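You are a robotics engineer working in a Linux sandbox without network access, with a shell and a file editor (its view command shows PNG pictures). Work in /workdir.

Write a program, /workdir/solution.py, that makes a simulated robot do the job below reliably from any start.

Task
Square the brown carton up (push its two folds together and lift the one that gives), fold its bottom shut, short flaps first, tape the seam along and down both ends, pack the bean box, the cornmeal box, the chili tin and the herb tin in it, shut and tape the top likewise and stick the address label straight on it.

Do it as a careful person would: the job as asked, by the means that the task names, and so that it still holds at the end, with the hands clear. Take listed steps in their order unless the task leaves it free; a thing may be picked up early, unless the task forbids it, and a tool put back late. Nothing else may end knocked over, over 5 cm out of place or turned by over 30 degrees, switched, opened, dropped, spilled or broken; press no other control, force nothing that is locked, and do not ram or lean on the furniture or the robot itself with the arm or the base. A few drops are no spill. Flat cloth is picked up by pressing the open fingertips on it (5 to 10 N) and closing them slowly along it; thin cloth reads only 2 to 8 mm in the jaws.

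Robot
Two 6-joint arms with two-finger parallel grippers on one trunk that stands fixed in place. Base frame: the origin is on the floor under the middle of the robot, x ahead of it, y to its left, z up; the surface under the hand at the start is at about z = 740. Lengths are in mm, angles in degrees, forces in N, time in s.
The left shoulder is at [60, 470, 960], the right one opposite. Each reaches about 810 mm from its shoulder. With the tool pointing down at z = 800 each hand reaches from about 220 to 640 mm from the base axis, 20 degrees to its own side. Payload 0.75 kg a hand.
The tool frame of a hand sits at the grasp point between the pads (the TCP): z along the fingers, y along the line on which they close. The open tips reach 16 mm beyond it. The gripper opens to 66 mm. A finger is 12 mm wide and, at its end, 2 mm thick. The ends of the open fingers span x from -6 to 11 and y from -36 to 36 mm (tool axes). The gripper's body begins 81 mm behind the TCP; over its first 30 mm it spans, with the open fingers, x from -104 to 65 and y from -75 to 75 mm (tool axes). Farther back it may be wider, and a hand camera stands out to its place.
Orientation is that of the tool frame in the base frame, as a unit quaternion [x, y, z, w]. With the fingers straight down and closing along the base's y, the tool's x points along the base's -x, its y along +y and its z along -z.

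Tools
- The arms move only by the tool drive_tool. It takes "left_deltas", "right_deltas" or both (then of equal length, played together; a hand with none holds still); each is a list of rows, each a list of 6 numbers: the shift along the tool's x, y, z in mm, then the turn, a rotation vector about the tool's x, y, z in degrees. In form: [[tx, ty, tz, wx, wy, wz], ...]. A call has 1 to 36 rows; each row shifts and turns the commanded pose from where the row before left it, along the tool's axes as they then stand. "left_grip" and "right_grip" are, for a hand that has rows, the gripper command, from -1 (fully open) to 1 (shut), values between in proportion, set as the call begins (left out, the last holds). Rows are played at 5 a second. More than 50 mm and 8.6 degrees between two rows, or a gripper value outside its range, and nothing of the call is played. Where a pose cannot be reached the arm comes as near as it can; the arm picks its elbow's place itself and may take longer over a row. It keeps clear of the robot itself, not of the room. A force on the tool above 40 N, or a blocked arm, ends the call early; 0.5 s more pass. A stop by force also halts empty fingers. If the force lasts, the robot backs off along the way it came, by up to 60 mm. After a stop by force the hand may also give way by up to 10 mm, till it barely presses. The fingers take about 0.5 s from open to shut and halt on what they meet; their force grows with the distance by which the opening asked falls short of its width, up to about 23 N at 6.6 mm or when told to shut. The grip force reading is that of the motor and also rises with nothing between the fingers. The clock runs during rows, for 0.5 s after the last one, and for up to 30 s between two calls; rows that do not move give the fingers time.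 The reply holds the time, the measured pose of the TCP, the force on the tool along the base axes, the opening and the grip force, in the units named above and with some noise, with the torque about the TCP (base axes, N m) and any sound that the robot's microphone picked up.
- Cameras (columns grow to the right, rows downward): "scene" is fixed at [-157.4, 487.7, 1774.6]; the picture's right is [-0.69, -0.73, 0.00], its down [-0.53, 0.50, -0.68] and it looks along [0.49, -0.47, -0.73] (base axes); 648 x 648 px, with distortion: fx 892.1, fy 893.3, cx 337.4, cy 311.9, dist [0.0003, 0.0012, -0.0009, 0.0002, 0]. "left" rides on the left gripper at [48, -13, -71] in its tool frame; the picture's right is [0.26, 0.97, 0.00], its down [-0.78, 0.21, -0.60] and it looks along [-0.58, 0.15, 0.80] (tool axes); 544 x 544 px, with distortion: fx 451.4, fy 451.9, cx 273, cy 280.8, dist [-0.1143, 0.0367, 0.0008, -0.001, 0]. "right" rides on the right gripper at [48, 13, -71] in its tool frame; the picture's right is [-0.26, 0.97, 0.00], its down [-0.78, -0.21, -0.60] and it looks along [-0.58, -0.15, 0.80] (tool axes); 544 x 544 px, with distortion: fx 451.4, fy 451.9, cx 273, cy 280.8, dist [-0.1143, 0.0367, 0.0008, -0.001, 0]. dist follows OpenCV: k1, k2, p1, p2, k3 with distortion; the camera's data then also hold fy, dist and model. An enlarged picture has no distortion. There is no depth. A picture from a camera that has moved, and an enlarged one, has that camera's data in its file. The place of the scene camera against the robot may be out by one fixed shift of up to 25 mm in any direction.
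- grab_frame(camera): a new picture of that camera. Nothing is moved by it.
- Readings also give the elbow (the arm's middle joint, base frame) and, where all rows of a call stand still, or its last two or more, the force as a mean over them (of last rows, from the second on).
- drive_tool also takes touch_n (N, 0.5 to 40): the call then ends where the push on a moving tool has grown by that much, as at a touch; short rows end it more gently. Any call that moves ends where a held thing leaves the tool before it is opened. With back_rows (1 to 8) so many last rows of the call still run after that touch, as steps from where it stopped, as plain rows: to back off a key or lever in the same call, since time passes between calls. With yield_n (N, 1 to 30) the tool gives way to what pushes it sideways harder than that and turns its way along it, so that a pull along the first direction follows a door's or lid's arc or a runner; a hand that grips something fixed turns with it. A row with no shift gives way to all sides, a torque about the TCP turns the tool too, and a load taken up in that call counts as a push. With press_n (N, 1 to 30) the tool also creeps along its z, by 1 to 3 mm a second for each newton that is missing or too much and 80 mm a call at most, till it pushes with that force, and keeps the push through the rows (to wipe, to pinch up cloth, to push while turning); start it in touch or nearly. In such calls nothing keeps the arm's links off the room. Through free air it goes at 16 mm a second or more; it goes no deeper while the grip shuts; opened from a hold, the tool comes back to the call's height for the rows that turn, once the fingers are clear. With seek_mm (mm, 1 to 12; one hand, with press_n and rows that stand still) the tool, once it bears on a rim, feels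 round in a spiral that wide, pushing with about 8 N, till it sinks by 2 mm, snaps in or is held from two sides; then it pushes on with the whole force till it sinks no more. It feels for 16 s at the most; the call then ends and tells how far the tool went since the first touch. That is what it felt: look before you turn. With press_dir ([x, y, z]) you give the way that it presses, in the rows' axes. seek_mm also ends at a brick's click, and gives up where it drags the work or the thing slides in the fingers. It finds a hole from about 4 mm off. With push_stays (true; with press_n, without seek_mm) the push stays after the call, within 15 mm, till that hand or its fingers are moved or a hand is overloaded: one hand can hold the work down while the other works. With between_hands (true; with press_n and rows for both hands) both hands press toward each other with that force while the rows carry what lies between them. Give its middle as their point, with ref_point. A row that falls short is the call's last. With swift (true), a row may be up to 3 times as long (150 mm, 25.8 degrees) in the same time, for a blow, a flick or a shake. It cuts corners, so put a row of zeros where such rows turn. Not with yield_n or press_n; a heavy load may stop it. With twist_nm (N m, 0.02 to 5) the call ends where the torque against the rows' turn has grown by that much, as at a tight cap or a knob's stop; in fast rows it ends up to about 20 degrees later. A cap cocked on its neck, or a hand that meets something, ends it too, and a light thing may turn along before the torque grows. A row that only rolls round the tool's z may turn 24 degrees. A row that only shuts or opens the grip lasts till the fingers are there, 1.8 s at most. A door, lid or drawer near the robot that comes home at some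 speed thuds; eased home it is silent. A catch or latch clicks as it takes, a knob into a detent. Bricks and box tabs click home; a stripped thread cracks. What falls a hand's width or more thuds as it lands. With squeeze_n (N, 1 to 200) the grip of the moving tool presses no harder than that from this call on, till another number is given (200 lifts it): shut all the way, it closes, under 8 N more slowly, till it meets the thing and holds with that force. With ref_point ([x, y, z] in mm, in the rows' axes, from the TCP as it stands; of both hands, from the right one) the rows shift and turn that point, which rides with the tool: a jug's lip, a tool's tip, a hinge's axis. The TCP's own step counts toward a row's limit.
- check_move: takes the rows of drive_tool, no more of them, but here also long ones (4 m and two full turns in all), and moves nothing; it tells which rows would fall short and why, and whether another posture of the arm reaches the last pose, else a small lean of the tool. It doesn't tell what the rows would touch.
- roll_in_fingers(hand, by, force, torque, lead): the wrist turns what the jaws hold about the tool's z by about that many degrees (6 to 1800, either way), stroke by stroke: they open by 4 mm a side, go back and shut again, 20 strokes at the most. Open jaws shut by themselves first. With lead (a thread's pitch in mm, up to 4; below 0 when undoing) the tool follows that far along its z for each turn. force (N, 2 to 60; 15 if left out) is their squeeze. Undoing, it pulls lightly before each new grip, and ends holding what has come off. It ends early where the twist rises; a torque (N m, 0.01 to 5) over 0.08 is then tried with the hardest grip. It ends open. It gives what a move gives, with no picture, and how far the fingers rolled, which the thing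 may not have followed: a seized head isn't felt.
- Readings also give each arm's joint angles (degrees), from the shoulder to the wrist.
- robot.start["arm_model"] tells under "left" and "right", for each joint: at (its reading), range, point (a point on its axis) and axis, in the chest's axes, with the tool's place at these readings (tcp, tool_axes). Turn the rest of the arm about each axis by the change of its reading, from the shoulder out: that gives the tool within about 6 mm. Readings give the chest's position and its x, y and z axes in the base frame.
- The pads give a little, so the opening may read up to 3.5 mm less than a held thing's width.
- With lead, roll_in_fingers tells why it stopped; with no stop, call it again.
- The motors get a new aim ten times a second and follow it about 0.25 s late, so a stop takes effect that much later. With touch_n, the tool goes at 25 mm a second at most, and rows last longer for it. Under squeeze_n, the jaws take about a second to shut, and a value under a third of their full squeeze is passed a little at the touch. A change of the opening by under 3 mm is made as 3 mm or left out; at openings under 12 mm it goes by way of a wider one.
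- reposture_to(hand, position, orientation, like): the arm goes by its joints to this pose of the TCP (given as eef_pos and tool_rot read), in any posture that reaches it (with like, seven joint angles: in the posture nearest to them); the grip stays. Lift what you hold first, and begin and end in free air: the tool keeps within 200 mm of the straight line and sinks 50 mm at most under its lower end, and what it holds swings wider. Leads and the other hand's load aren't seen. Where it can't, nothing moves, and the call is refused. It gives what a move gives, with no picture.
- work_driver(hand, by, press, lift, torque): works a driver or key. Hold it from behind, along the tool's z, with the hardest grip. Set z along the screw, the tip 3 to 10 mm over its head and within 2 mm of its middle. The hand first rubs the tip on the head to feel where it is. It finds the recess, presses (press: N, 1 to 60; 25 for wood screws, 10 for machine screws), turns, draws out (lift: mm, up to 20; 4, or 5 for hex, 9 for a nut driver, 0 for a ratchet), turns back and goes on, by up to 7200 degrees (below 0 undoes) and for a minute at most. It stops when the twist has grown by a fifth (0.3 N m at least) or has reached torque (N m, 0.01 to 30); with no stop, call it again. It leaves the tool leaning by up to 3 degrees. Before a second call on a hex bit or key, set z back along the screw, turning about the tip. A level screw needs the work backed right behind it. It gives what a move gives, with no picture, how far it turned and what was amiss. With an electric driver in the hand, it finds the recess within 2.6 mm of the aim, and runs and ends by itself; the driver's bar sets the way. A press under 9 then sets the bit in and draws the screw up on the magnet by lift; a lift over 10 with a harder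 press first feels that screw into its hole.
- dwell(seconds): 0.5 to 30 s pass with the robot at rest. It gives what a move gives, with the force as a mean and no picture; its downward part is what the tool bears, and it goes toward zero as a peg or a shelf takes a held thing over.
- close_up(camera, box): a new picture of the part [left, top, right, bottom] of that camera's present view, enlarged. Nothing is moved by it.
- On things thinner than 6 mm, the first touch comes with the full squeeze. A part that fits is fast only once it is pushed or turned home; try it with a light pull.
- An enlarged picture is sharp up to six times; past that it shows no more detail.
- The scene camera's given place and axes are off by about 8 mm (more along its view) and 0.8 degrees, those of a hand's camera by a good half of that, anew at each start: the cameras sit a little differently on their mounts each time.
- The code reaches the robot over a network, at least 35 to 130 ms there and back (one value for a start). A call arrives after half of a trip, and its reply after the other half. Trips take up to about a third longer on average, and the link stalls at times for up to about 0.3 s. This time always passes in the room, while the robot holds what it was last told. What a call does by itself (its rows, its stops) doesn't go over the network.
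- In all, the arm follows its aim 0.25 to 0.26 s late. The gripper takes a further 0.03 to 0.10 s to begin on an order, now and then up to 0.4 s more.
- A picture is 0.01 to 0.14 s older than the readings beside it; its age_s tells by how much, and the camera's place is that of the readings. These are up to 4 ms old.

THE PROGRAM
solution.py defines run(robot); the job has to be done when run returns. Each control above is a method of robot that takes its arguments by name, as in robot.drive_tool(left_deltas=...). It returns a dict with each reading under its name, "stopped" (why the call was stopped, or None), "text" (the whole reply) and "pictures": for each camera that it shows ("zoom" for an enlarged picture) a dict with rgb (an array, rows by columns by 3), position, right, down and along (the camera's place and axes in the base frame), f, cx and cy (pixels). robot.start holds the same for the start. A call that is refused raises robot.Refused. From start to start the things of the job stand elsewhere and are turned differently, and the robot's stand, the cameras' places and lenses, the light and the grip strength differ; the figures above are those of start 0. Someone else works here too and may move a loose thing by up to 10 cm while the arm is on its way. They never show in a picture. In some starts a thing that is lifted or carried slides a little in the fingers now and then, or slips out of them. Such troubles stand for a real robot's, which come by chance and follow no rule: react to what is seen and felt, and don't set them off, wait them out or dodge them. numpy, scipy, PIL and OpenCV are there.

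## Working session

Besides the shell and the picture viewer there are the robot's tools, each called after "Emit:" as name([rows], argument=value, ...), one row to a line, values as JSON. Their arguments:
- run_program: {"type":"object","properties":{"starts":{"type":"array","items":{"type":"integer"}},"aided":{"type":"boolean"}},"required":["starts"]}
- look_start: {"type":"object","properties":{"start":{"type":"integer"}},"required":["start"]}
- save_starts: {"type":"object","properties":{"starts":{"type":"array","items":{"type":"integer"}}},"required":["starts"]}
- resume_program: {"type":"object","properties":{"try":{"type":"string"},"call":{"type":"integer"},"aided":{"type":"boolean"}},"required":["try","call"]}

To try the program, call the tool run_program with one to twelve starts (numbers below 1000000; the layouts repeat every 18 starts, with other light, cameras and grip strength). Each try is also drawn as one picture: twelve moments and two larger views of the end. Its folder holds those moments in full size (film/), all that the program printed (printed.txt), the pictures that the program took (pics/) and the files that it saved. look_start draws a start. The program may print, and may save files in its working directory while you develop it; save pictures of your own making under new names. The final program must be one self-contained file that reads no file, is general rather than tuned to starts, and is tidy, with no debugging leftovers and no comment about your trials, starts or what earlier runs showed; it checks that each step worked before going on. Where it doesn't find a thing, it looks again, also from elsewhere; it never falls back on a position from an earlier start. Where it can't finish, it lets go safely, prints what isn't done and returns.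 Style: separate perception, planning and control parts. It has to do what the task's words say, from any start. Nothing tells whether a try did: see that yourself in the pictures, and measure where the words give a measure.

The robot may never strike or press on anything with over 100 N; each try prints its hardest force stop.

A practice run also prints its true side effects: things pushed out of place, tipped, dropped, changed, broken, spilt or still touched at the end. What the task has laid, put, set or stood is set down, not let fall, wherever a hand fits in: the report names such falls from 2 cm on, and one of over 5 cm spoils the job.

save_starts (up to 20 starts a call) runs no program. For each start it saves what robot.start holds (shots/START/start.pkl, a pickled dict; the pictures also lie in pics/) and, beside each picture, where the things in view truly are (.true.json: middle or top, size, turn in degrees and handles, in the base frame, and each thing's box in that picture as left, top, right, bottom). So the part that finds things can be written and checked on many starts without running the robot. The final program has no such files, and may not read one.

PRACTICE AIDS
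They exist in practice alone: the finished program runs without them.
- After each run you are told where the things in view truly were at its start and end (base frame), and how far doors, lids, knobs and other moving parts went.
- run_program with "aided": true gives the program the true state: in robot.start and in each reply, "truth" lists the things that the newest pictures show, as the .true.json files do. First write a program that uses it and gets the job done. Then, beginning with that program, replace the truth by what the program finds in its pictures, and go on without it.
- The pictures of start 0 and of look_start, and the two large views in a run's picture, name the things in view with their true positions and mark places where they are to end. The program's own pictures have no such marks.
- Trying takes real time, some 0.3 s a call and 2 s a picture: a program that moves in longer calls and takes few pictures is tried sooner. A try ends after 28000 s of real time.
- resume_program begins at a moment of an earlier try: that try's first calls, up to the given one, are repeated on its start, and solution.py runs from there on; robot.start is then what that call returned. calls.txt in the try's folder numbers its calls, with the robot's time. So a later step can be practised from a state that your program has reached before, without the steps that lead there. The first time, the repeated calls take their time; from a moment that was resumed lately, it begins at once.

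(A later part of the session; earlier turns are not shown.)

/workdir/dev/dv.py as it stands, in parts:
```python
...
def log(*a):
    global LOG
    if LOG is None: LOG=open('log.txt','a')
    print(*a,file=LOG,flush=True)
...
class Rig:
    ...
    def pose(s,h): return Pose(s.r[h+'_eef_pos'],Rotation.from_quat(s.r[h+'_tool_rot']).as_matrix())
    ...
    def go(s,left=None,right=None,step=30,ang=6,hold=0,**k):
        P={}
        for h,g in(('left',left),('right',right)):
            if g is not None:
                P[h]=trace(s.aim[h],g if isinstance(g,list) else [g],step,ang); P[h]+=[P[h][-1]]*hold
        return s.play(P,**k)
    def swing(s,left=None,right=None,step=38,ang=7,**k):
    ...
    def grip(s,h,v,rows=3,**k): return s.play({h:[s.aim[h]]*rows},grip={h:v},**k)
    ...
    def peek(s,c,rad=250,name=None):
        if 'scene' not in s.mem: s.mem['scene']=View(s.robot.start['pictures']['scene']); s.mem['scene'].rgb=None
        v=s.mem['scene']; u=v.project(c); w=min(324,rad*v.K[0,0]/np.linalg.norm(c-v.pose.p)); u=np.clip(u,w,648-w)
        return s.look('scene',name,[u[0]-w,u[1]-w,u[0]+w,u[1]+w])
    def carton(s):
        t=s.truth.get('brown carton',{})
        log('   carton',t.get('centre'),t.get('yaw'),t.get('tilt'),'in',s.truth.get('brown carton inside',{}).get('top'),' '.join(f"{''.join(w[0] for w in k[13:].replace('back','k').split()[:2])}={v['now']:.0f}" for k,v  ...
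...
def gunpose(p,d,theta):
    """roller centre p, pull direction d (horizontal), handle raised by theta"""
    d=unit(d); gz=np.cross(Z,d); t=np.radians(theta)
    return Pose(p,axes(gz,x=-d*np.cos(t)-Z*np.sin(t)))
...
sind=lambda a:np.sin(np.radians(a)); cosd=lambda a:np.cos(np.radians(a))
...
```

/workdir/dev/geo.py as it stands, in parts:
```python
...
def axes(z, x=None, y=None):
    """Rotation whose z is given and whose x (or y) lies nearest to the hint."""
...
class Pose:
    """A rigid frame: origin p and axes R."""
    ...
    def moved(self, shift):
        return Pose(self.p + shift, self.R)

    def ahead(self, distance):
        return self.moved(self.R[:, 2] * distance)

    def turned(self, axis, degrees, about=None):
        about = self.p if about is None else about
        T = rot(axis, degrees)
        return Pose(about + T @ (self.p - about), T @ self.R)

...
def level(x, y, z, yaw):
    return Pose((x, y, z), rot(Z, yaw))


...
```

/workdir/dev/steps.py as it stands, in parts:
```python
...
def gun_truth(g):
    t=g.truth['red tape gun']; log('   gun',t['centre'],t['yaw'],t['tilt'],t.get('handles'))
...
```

Emit:
resume_program(try="045_start11", call=164, aided=true)

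```text
start 11: the program ran to its end; ended at 442 s after 40 calls; force stops 0; side effects: parcel back bottom is still touched; parcel front bottom is still touched; parcel gun is still touched; picture: runs/056_start11/film.png
truly, at the start (base frame, mm): brown carton middle [372.0, -107.0, 742.0], turned -90.0 degrees; bean box middle [430.0, 91.0, 760.0], turned -176.0 degrees; brown carton inside top [327.0, -107.0, 818.0], turned -90.0 degrees; cornmeal box middle [554.0, 62.0, 760.0], turned -156.0 degrees; chili tin middle [297.0, 93.0, 760.0], turned 0.0 degrees; herb tin middle [383.0, 175.0, 760.0], turned -113.0 degrees; address label middle [502.0, 193.0, 815.0], turned -90.0 degrees; label feeder middle [528.0, 193.0, 777.0], turned -90.0 degrees; brown carton left bottom flap middle [287.0, -72.0, 748.0], turned to 0.0 degrees (shut 90.0, open 0.0); brown carton left wall middle [372.0, -72.0, 748.0], turned to 2.0 degrees (shut 90.0, open 0.0); brown carton front bottom flap middle [283.0, -107.0, 742.0], turned to 0.0 degrees (shut 90.0, open 0.0); brown carton back wall middle [372.0, -257.0, 751.0], turned to 178.0 degrees (shut 90.0, open 0.0); brown carton back bottom flap middle [283.0, -257.0, 751.0], turned to 0.0 degrees (shut 90.0, open 0.0); brown carton left top flap middle [457.0, -72.0, 748.0], turned to 0.0 degrees (shut 90.0, open 0.0); brown carton front top flap middle [461.0, -107.0, 742.0], turned to 0.0 degrees (shut 90.0, open 0.0); wooden tray middle [347.0, 440.0, 752.0], turned -90.0 degrees
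truly, at the end (base frame, mm): brown carton middle [376.0, -36.0, 866.0], turned -171.0 degrees; bean box middle [430.0, 91.0, 760.0], turned -176.0 degrees; brown carton inside top [387.0, -112.0, 911.0], turned -171.0 degrees; cornmeal box middle [554.0, 62.0, 760.0], turned -156.0 degrees; chili tin middle [297.0, 93.0, 760.0], turned 0.0 degrees; herb tin middle [383.0, 175.0, 760.0], turned -113.0 degrees; address label middle [502.0, 193.0, 815.0], turned -90.0 degrees; brown carton front bottom flap middle [381.0, -74.0, 917.0], turned to 90.4 degrees (shut 90.0, open 0.0); brown carton back bottom flap middle [393.0, -150.0, 917.0], turned to 90.3 degrees (shut 90.0, open 0.0); brown carton left bottom flap middle [460.0, -101.0, 913.0], turned to 90.3 degrees (shut 90.0, open 0.0); red tape gun middle [162.0, -195.0, 1082.0], turned 19.0 degrees; brown carton right bottom flap middle [315.0, -124.0, 913.0], turned to 90.3 degrees (shut 90.0, open 0.0); brown carton back wall middle [399.0, -188.0, 866.0], turned to 90.1 degrees (shut 90.0, open 0.0); brown carton left wall middle [498.0, -95.0, 866.0], turned to 89.9 degrees (shut 90.0, open 0.0); brown carton right wall middle [277.0, -130.0, 866.0], turned to 89.9 degrees (shut 90.0, open 0.0); brown carton front top flap middle [376.0, -41.0, 778.0], turned to 6.8 degrees (shut 90.0, open 0.0)
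truly, parts that move: brown carton left bottom flap turns from 90 (shut) to 0 (open) degrees: 0 at the start, -0.5 to 140 on the way, 90.3 at the end; brown carton left wall turns from 90 (shut) to 0 (open) degrees: 2 at the start, 2 to 135 on the way, 89.9 at the end; brown carton front bottom flap turns from 90 (shut) to 0 (open) degrees: 0 at the start, -3.1 to 90.4 on the way, 90.4 at the end; brown carton back wall turns from 90 (shut) to 0 (open) degrees: 178 at the start, 45 to 178 on the way, 90.1 at the end; brown carton back bottom flap turns from 90 (shut) to 0 (open) degrees: 0 at the start, -0.7 to 90.3 on the way, 90.3 at the end; brown carton left top flap turns from 90 (shut) to 0 (open) degrees: 0 at the start, 0 to 1.5 on the way, 1.4 at the end; brown carton front top flap turns from 90 (shut) to 0 (open) degrees: 0 at the start, 0 to 13.3 on the way, 6.8 at the end; brown carton back top flap turns from 90 (shut) to 0 (open) degrees: 0 at the start, -7.3 to 5.8 on the way, -1.2 at the end
```

```bash
cd /workdir && N=80 W=150 ./last 4 400 v0[69]*.png v1[0-8]*.png | grep -v "^    {"
```

```text
/workdir/runs/056_start11
#165 l [ 330. -116.  934.] e [  5.  -18.2  62.3] [-6. -5. -2.] F [-2.  3. 25.] M [-0.54, 0.01, -0.25] op 66.1 q [ 76  46  53 -44  59  71]
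(130, -4, -52, 90, 0, (0, 0)) None F [ 0.7  0.4 -3. ] [-0.07, 0.08, -0.02] roller [130.   -3.5 -57.8]
   TRUE roller [127.5  18.8 -62.1] theta 92 yaw -22 tilt 90 carton [ 387. -108.]
(123, -4, -52, 90, 0, (-4, 0)) None F [10.2  2.7 -4.9] [-0.01, -0.68, -0.04] roller [124.4  -5.5 -69.3]
   TRUE roller [127.  -17.5 -76. ] theta 90 yaw 16 tilt 90 carton [ 387. -108.]
(123, -4, -52, 90, 0, (-7, 0)) None F [10.3  2.2 -5.1] [0.08, -0.99, -0.03] roller [121.1  -4.3 -69.2]
   TRUE roller [124.1  -8.3 -76.2] theta 90 yaw 7 tilt 90 carton [ 387. -108.]
(123, -4, -30, 90, 0, (-7, 0)) None F [ 7.8  1.1 -7.3] [0.23, -0.85, -0.08] roller [120.   -0.9 -48.6]
   TRUE roller [125.3  -7.6 -56.6] theta 89 yaw 10 tilt 90 carton [ 387. -108.]
(123, -4, 0, 90, 0, (-7, 0)) rip F [-1.1 -2.3 -7.1] [0.21, -0.7, 0.0] roller [119.3  -0.4 -13.4]
   TRUE roller [125.4  -2.3 -21.8] theta 89 yaw 5 tilt 90 carton [ 387. -108.]
(123, -4, 20, 90, 0, (0, 0)) None F [-9.1 -3.1 -7.3] [0.11, 0.04, -0.01] roller [123.1  -4.6  14.9]
   TRUE roller [128.3  -9.9   6.7] theta 89 yaw 8 tilt 90 carton [ 387. -108.]
(110, -4, 22, 88, 0, (0, 0)) None F [12.6  3.8 -0.4] [0.02, -0.41, 0.04] roller [118.4  -9.7  11. ]
   TRUE roller [121.5  -8.7   4.3] theta 87 yaw 0 tilt 90 carton [ 387. -108.]
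(106, -4, 19, 86, 0, (0, -7)) rip F [13.6  4.5 -2.7] [0.27, -0.8, 0.07] roller [119.  -17.6 -11.3]
   TRUE roller [126.2  -6.6 -18.5] theta 84 yaw -11 tilt 88 carton [ 387. -108.]
(20, -5, 17, 72, 0, (0, -7)) rip F [4.5 2.  2.8] [0.05, -0.34, 0.05] roller [23.5 -7.6  8.8]
   TRUE roller [64.  -5.1 14. ] theta 59 yaw 1 tilt 88 carton [ 387. -108.]
#184 l [362.  13. 988.] e [ 1.5 -0.  -6.1] [ 2. -0.  0.] F [ 2. -6.  0.] M [0.03, -0.02, 0.01] op 66.1 q [ 68  20  88 -46  49  71]
(-50, -7, 13, 50, 2, (0, -7)) rip, rip, rip, rip F [2.6 1.6 0.7] [0.08, -0.23, 0.0] roller [-49.4 -10.2   2.2]
   TRUE roller [-29.9   0.3  14.2] theta 43 yaw 4 tilt 88 carton [ 387. -110.]
(-104, -8, 8, 30, 4, (0, -7)) rip, rip F [ 2.1  1.6 -0.3] [0.1, -0.16, 0.01] roller [-103.6  -11.9   -3.5]
   TRUE roller [-95.8   7.   12. ] theta 26 yaw 8 tilt 89 carton [ 387. -110.]
#189 l [ 405. -104.  942.] e [ 1.4 -0.5 -4. ] [ 1. -0. -0.] F [ 1. -1.  2.] M [0.08, 0.02, -0.02] op 66.1 q [ 61  40  62 -14  34  18]
#190 l [ 405. -103.  933.] e [25.7 -8.8 70.3] [-7. -5.  1.] F [ 2.  2. 29.] M [0.32, -0.41, 0.34] op 66.1 q [ 61  40  64 -14  31  19]
(-120, -7, 12, 20, 4, (0, 0)) None F [ 0.1 -0.8 -0.7] [-0.15, 0.37, -0.01] roller [-117.4   -6.4    7.7]
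   TRUE roller [-118.3   15.3   17.3] theta 18 yaw 9 tilt 90 carton [ 387. -112.]
(-124, -7, -6, 18, 4, (0, 0)) None F [-0.3 -0.1  0.6] [-0.11, 0.2, 0.02] roller [-122.1   -3.6   -5.9]
   TRUE roller [-123.4   18.6    4.6] theta 15 yaw 9 tilt 90 carton [ 387. -112.]
(-115, -7, -8, 18, 4, (7, 0)) None F [-0.9 -3.1 -1.3] [0.13, -0.25, 0.01] roller [-101.7   -8.4    2.3]
   TRUE roller [-103.3   14.9   12.3] theta 14 yaw 8 tilt 91 carton [ 387. -112.]
(-115, -7, -30, 18, 4, (7, 0)) None F [-0.2  0.6  5.5] [0.22, -1.08, 0.06] roller [-96.9  -4.5  -6.7]
   TRUE roller [-95.4  14.4  12. ] theta 9 yaw 7 tilt 90 carton [ 387. -112.]
(-115, -7, -52, 18, 4, (7, 0)) None F [-1.1  0.9  6.9] [0.28, -1.33, 0.0] roller [-94.3  -4.4 -28.1]
   TRUE roller [-86.6  17.1  11.9] theta 3 yaw 7 tilt 90 carton [ 387. -112.]
(-150, -7, -40, 30, 4, (0, 0)) None F [-0.3  0.4 -8.5] [0.03, 0.27, 0.01] roller [-148.7   -4.   -42.5]
   TRUE roller [-160.2   15.3  -50.3] theta 34 yaw 10 tilt 91 carton [ 387. -112.]
(-170, -50, 40, 45, 4, (0, 0)) None F [-0.9  0.5 -6.4] [-0.06, 0.22, 0.0] roller [-169.6  -47.3   36.2]
   TRUE roller [-179.9  -37.    26.2] theta 48 yaw 10 tilt 91 carton [ 387. -112.]
```

View /workdir/pics/a.jpg

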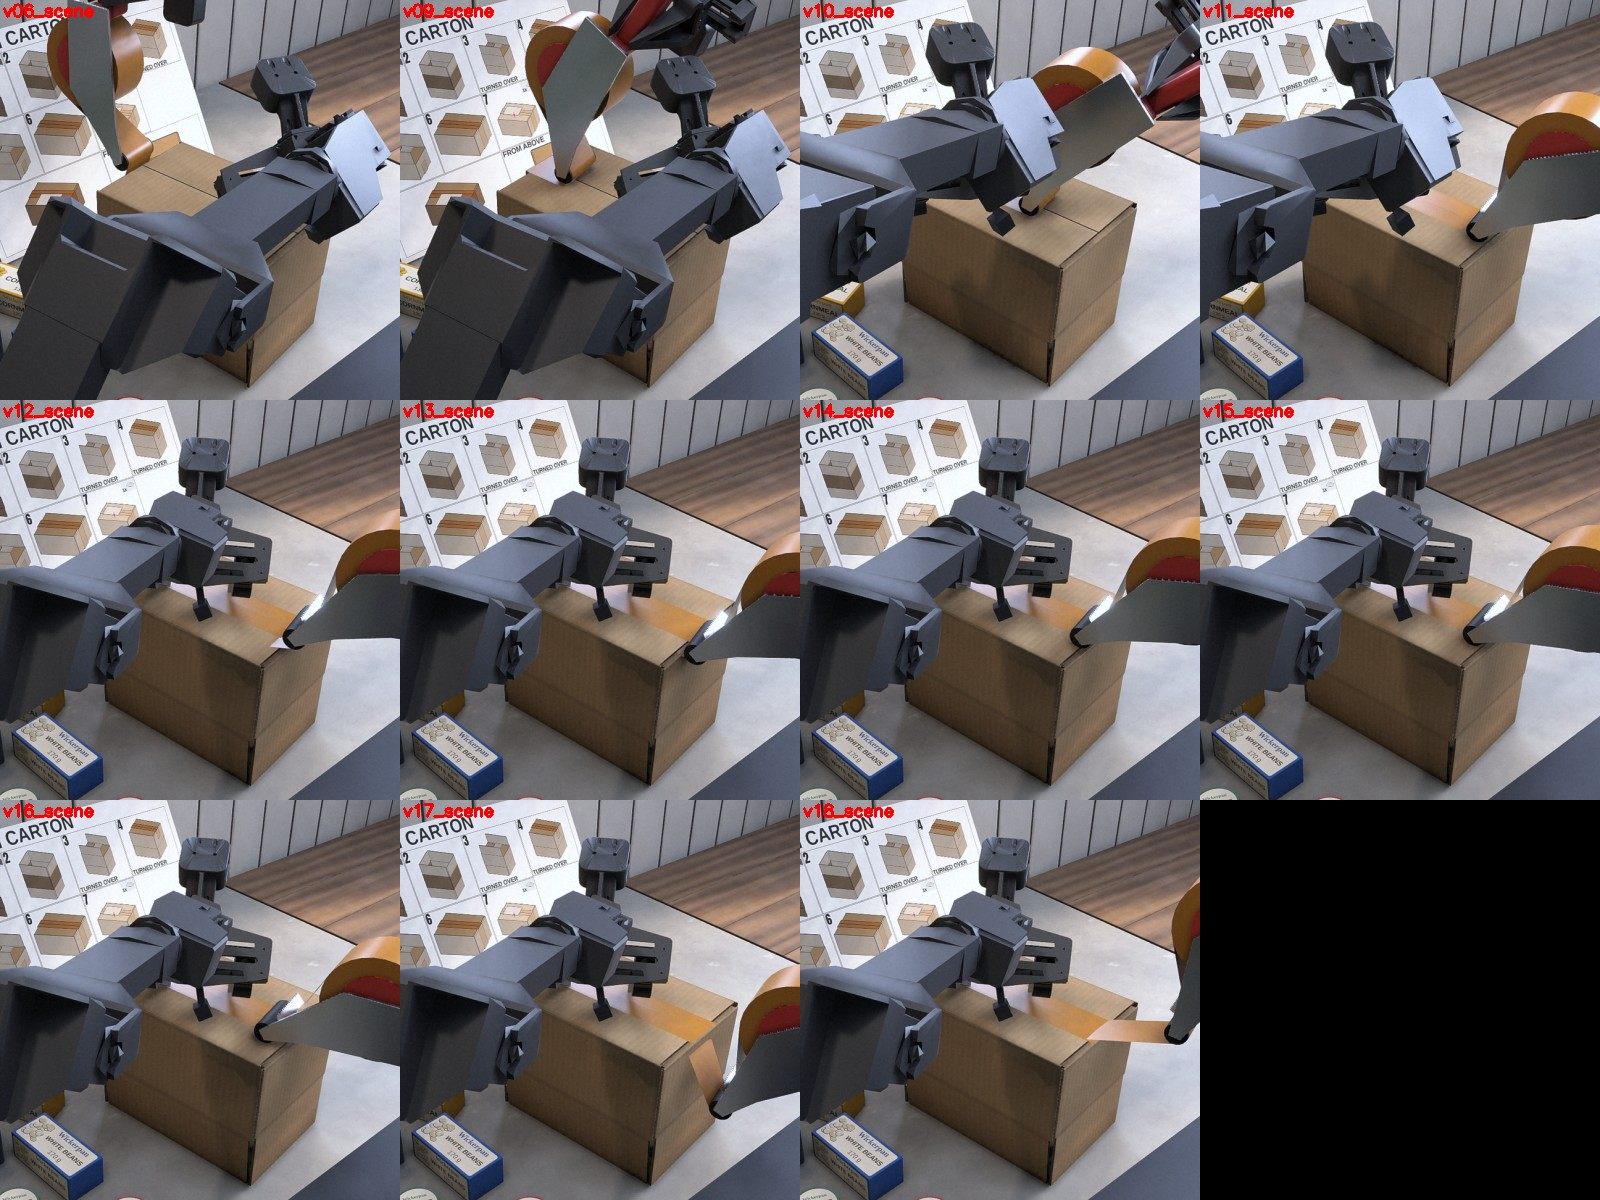

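```bash
cd /workdir
cat > dev/exp.py <<'E'
from steps import *
def run(robot):
    g=Rig(robot,('056_start11',204)); c=vec(390,-110,880)
    C=g.mem['C']=level(387,-112,916.5,9); H=g.mem['H']
    def ang(r=330): g.peek(c,r); g.carton()
    T0=Pose((351.4,-518.7,760),axes((.14,.01,-.99),x=(-.99,-.05,-.14))); G0=level(*(T0.p[:2]+rot(Z,3)[:2,:2]@vec(184,-32.6)),769,3)
    g.go(left=[g.pose('left').moved(Z*40),g.pose('left').moved(vec(-20,150,60))])
    g.swing(right=[gunpose(vec(450,-380,930),-X,50)@H,(G0@H).moved(Z*110)])
    g.go(right=(G0@H).moved(Z*30)); g.go(right=(G0@H).moved(Z*6),step=5,hold=2); g.peek(G0.p-X*140,250); gun_truth(g)
    g.grip('right',-.3); g.go(right=g.aim['right'].ahead(-100),grip={'right':-1}); g.peek(G0.p-X*140,250); gun_truth(g)
    def side(K,s,gap,tilt,z=-85):
        'open tips on the long wall s (+1 left), tips in a line along x'
        n=K.R[:,1]*s; R=axes(-n*cosd(tilt)-K.R[:,2]*sind(tilt),x=-K.R[:,2])
        return Pose(K@vec(0,s*(78.3+gap),z)-R@vec(2.5,0,16),R)
    for h,s in(('left',1),('right',-1)):
        for K,t in((C,25),(C.moved(Z*100).turned(C.R[:,1],90,C@vec(0,0,15)),0),(C.moved(Z*100).turned(C.R[:,1],-90,C@vec(0,0,15)),0),(C.turned(C.R[:,1],180,C@vec(0,0,-85)),-25)):
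            T=side(K,s,0,t); log(h,T.p,ik(h,T))
E
echo
```

```text
(no output)
```

Emit:
resume_program(try="056_start11", call=204, aided=true)

```text
start 11: the program ran to its end; ended at 457 s after 8 calls; force stops 1, the hardest at 54 N; side effects: none; picture: runs/057_start11/film.png
truly, at the start (base frame, mm): brown carton middle [372.0, -107.0, 742.0], turned -90.0 degrees; bean box middle [430.0, 91.0, 760.0], turned -176.0 degrees; brown carton inside top [327.0, -107.0, 818.0], turned -90.0 degrees; cornmeal box middle [554.0, 62.0, 760.0], turned -156.0 degrees; chili tin middle [297.0, 93.0, 760.0], turned 0.0 degrees; herb tin middle [383.0, 175.0, 760.0], turned -113.0 degrees; address label middle [502.0, 193.0, 815.0], turned -90.0 degrees; label feeder middle [528.0, 193.0, 777.0], turned -90.0 degrees; brown carton left bottom flap middle [287.0, -72.0, 748.0], turned to 0.0 degrees (shut 90.0, open 0.0); brown carton left wall middle [372.0, -72.0, 748.0], turned to 2.0 degrees (shut 90.0, open 0.0); brown carton front bottom flap middle [283.0, -107.0, 742.0], turned to 0.0 degrees (shut 90.0, open 0.0); brown carton back wall middle [372.0, -257.0, 751.0], turned to 178.0 degrees (shut 90.0, open 0.0); brown carton back bottom flap middle [283.0, -257.0, 751.0], turned to 0.0 degrees (shut 90.0, open 0.0); brown carton left top flap middle [457.0, -72.0, 748.0], turned to 0.0 degrees (shut 90.0, open 0.0); brown carton front top flap middle [461.0, -107.0, 742.0], turned to 0.0 degrees (shut 90.0, open 0.0); wooden tray middle [347.0, 440.0, 752.0], turned -90.0 degrees
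truly, at the end (base frame, mm): brown carton middle [395.0, 1.0, 866.0], turned -154.0 degrees; bean box middle [430.0, 91.0, 760.0], turned -176.0 degrees; brown carton inside top [429.0, -68.0, 911.0], turned -154.0 degrees; cornmeal box middle [554.0, 62.0, 760.0], turned -156.0 degrees; chili tin middle [297.0, 93.0, 760.0], turned 0.0 degrees; herb tin middle [383.0, 175.0, 760.0], turned -113.0 degrees; address label middle [502.0, 193.0, 815.0], turned -90.0 degrees; brown carton front bottom flap middle [412.0, -33.0, 917.0], turned to 90.3 degrees (shut 90.0, open 0.0); red tape gun middle [395.0, -479.0, 769.0], turned 0.0 degrees; brown carton left bottom flap middle [495.0, -36.0, 913.0], turned to 90.2 degrees (shut 90.0, open 0.0); brown carton right bottom flap middle [363.0, -101.0, 913.0], turned to 90.3 degrees (shut 90.0, open 0.0); brown carton back bottom flap middle [446.0, -103.0, 917.0], turned to 90.3 degrees (shut 90.0, open 0.0); brown carton left wall middle [529.0, -19.0, 866.0], turned to 89.9 degrees (shut 90.0, open 0.0); brown carton right wall middle [328.0, -118.0, 866.0], turned to 89.9 degrees (shut 90.0, open 0.0); brown carton front top flap middle [397.0, -3.0, 778.0], turned to 5.8 degrees (shut 90.0, open 0.0); brown carton back wall middle [463.0, -137.0, 866.0], turned to 90.1 degrees (shut 90.0, open 0.0)
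truly, parts that move: brown carton left bottom flap turns from 90 (shut) to 0 (open) degrees: 0 at the start, 0 to 90.3 on the way, 90.2 at the end; brown carton left wall turns from 90 (shut) to 0 (open) degrees: 2 at the start, 2 to 89.9 on the way, 89.9 at the end; brown carton front bottom flap turns from 90 (shut) to 0 (open) degrees: 0 at the start, 0 to 90.4 on the way, 90.3 at the end; brown carton back wall turns from 90 (shut) to 0 (open) degrees: 178 at the start, 90.1 to 178 on the way, 90.1 at the end; brown carton back bottom flap turns from 90 (shut) to 0 (open) degrees: 0 at the start, 0 to 90.3 on the way, 90.3 at the end; brown carton left top flap turns from 90 (shut) to 0 (open) degrees: 0 at the start, 0 to 1.4 on the way, 1.4 at the end; brown carton front top flap turns from 90 (shut) to 0 (open) degrees: 0 at the start, 0 to 9.5 on the way, 5.8 at the end; brown carton right bottom flap turns from 90 (shut) to 0 (open) degrees: 90 at the start, 90 to 90.3 on the way, 90.3 at the end
```

```bash
cd /workdir && N=80 W=170 ./last 2 400; grep -o 'red tape gun middle[^;]*' runs/006_start11/*.txt | head -2
```

```text
/workdir/runs/057_start11
#205 l [385.  46. 986.] e [ 0.3 -1.5 -6.5] [1. 0. 0.] F [ 3. -4.  0.] M [0.04, 0.03, 0.03] op 66.1 q [ 53  11 100  -6  24   6]
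#206 r [ 339. -509.  854.] e [ -8.3   8.9 -11.9] [ 2.  2. -0.] F [-1. -1. -3.] M [-0.07, 0.35, -0.08] op 19.6 q [-13  -7 144  16  27 -26]
    {'heard': 'snap'}
#207 r [ 344. -508.  777.] e [-4.1 10.  -9.4] [1. 1. 0.] F [ 2.  1. -1.] M [-0.1, -0.09, 0.12] op 19.6 q [-12  10 147  56   8 -68]
#208 r [ 343. -509.  758.] e [-4.8  9.3 -4.1] [ 1.  0. -0.] F [-15.   2.  26.] M [-0.34, 0.35, -0.11] op 19.6 q [ -12   15  147   97    7 -108]
   gun [396.0, -483.0, 771.0] 3.0 3 [[303.0, -505.0, 774.0]]
#210 r [ 342. -499.  760.] e [-5.9 19.2 -2.8] [ 2. -0.  1.] F [-16.   4.  29.] M [-0.11, 0.08, 0.06] op 38.5 q [ -11   14  148   96    8 -108]
    {'stopped': 'stopped in row 1 (right hand): the force on the tool passed its limit at 54 N (the read
#211 r [ 307. -508.  850.] e [-2.  -1.2 -3.9] [ 0.  1. -0.] F [ 0. -0. -2.] M [-0.04, -0.02, 0.03] op 65.5 q [-16 -12 151  21  26 -35]
   gun [395.0, -479.0, 769.0] 0.0 0 [[302.0, -497.0, 769.0]]
left [372.6 -21.4 840.5] [array([  47.7,   38.4,  102.5,  122.9,   36.3, -144.2]), array([ 47.7,  38.4, 102.5, -57.1, -36.3,  35.8])]
left [374.7 -18.5 931.5] [array([ 45.7,  35.5, 106.9, 138.3,  60.1, -66. ]), array([ 45.7,  35.5, 106.9, -41.7, -60.1, 114. ])]
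left [369.8 -19.3 931.5] [array([ 46.3,  35.2, 107.6, 139. ,  60.2, 113.3]), array([ 46.3,  35.2, 107.6, -41. , -60.2, -66.7])]
left [372.3 -19.3 836. ] [array([ 47.5,  38.8, 102.9, 123.6,  36.9,  34.7]), array([  47.5,   38.8,  102.9,  -56.4,  -36.9, -145.3])]
right [ 401.4 -202.6  840.5] [array([  13.4,   33.7,  113.2,   79.2,   66.9, -143.7]), array([  13.4,   33.7,  113.2, -100.8,  -66.9,   36.3])]
right [ 404.2 -204.7  931.5] [array([ 10.2,  32.8, 113. ,  91. ,  89.3, -55.8]), array([ 10.2,  32.8, 113. , -89. , -89.3, 124.2])]
right [ 399.3 -205.5  931.5] [array([ 10.2,  32.3, 114.2,  91. ,  89.3, 123.5]), array([ 10.2,  32.3, 114.2, -89. , -89.3, -56.5])]
right [ 401.7 -204.7  836. ] [array([ 13.1,  34.4, 113.1,  79.2,  66.9,  35.6]), array([  13.1,   34.4,  113.1, -100.8,  -66.9, -144.4])]
```

```bash
cd /workdir; ls; ls dev runs | head -100
```

```text
dev
last
pics
py
runs
shots
solution.py
start0
dev:
__pycache__
dv.py
exp.py
fitk.py
geo.py
kin.py
lay.py
mont.py
steps.py
x0.py

runs:
002_start11
003_start11
004_start11
005_start4
006_start11
007_start11
008_start11
009_start11
010_start11
011_start11
012_start11
013_start11
014_start11
015_start11
016_start11
017_start11
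018_start11
019_start11
020_start11
021_start11
022_start11
023_start11
024_start11
025_start11
026_start11
027_start11
028_start11
029_start11
030_start11
031_start11
032_start11
033_start11
034_start11
035_start11
036_start11
037_start11
038_start11
039_start11
040_start11
041_start11
042_start11
043_start11
044_start11
045_start11
046_start11
047_start11
048_start11
049_start11
050_start11
051_start11
052_start11
053_start11
054_start11
055_start11
056_start11
057_start11
```

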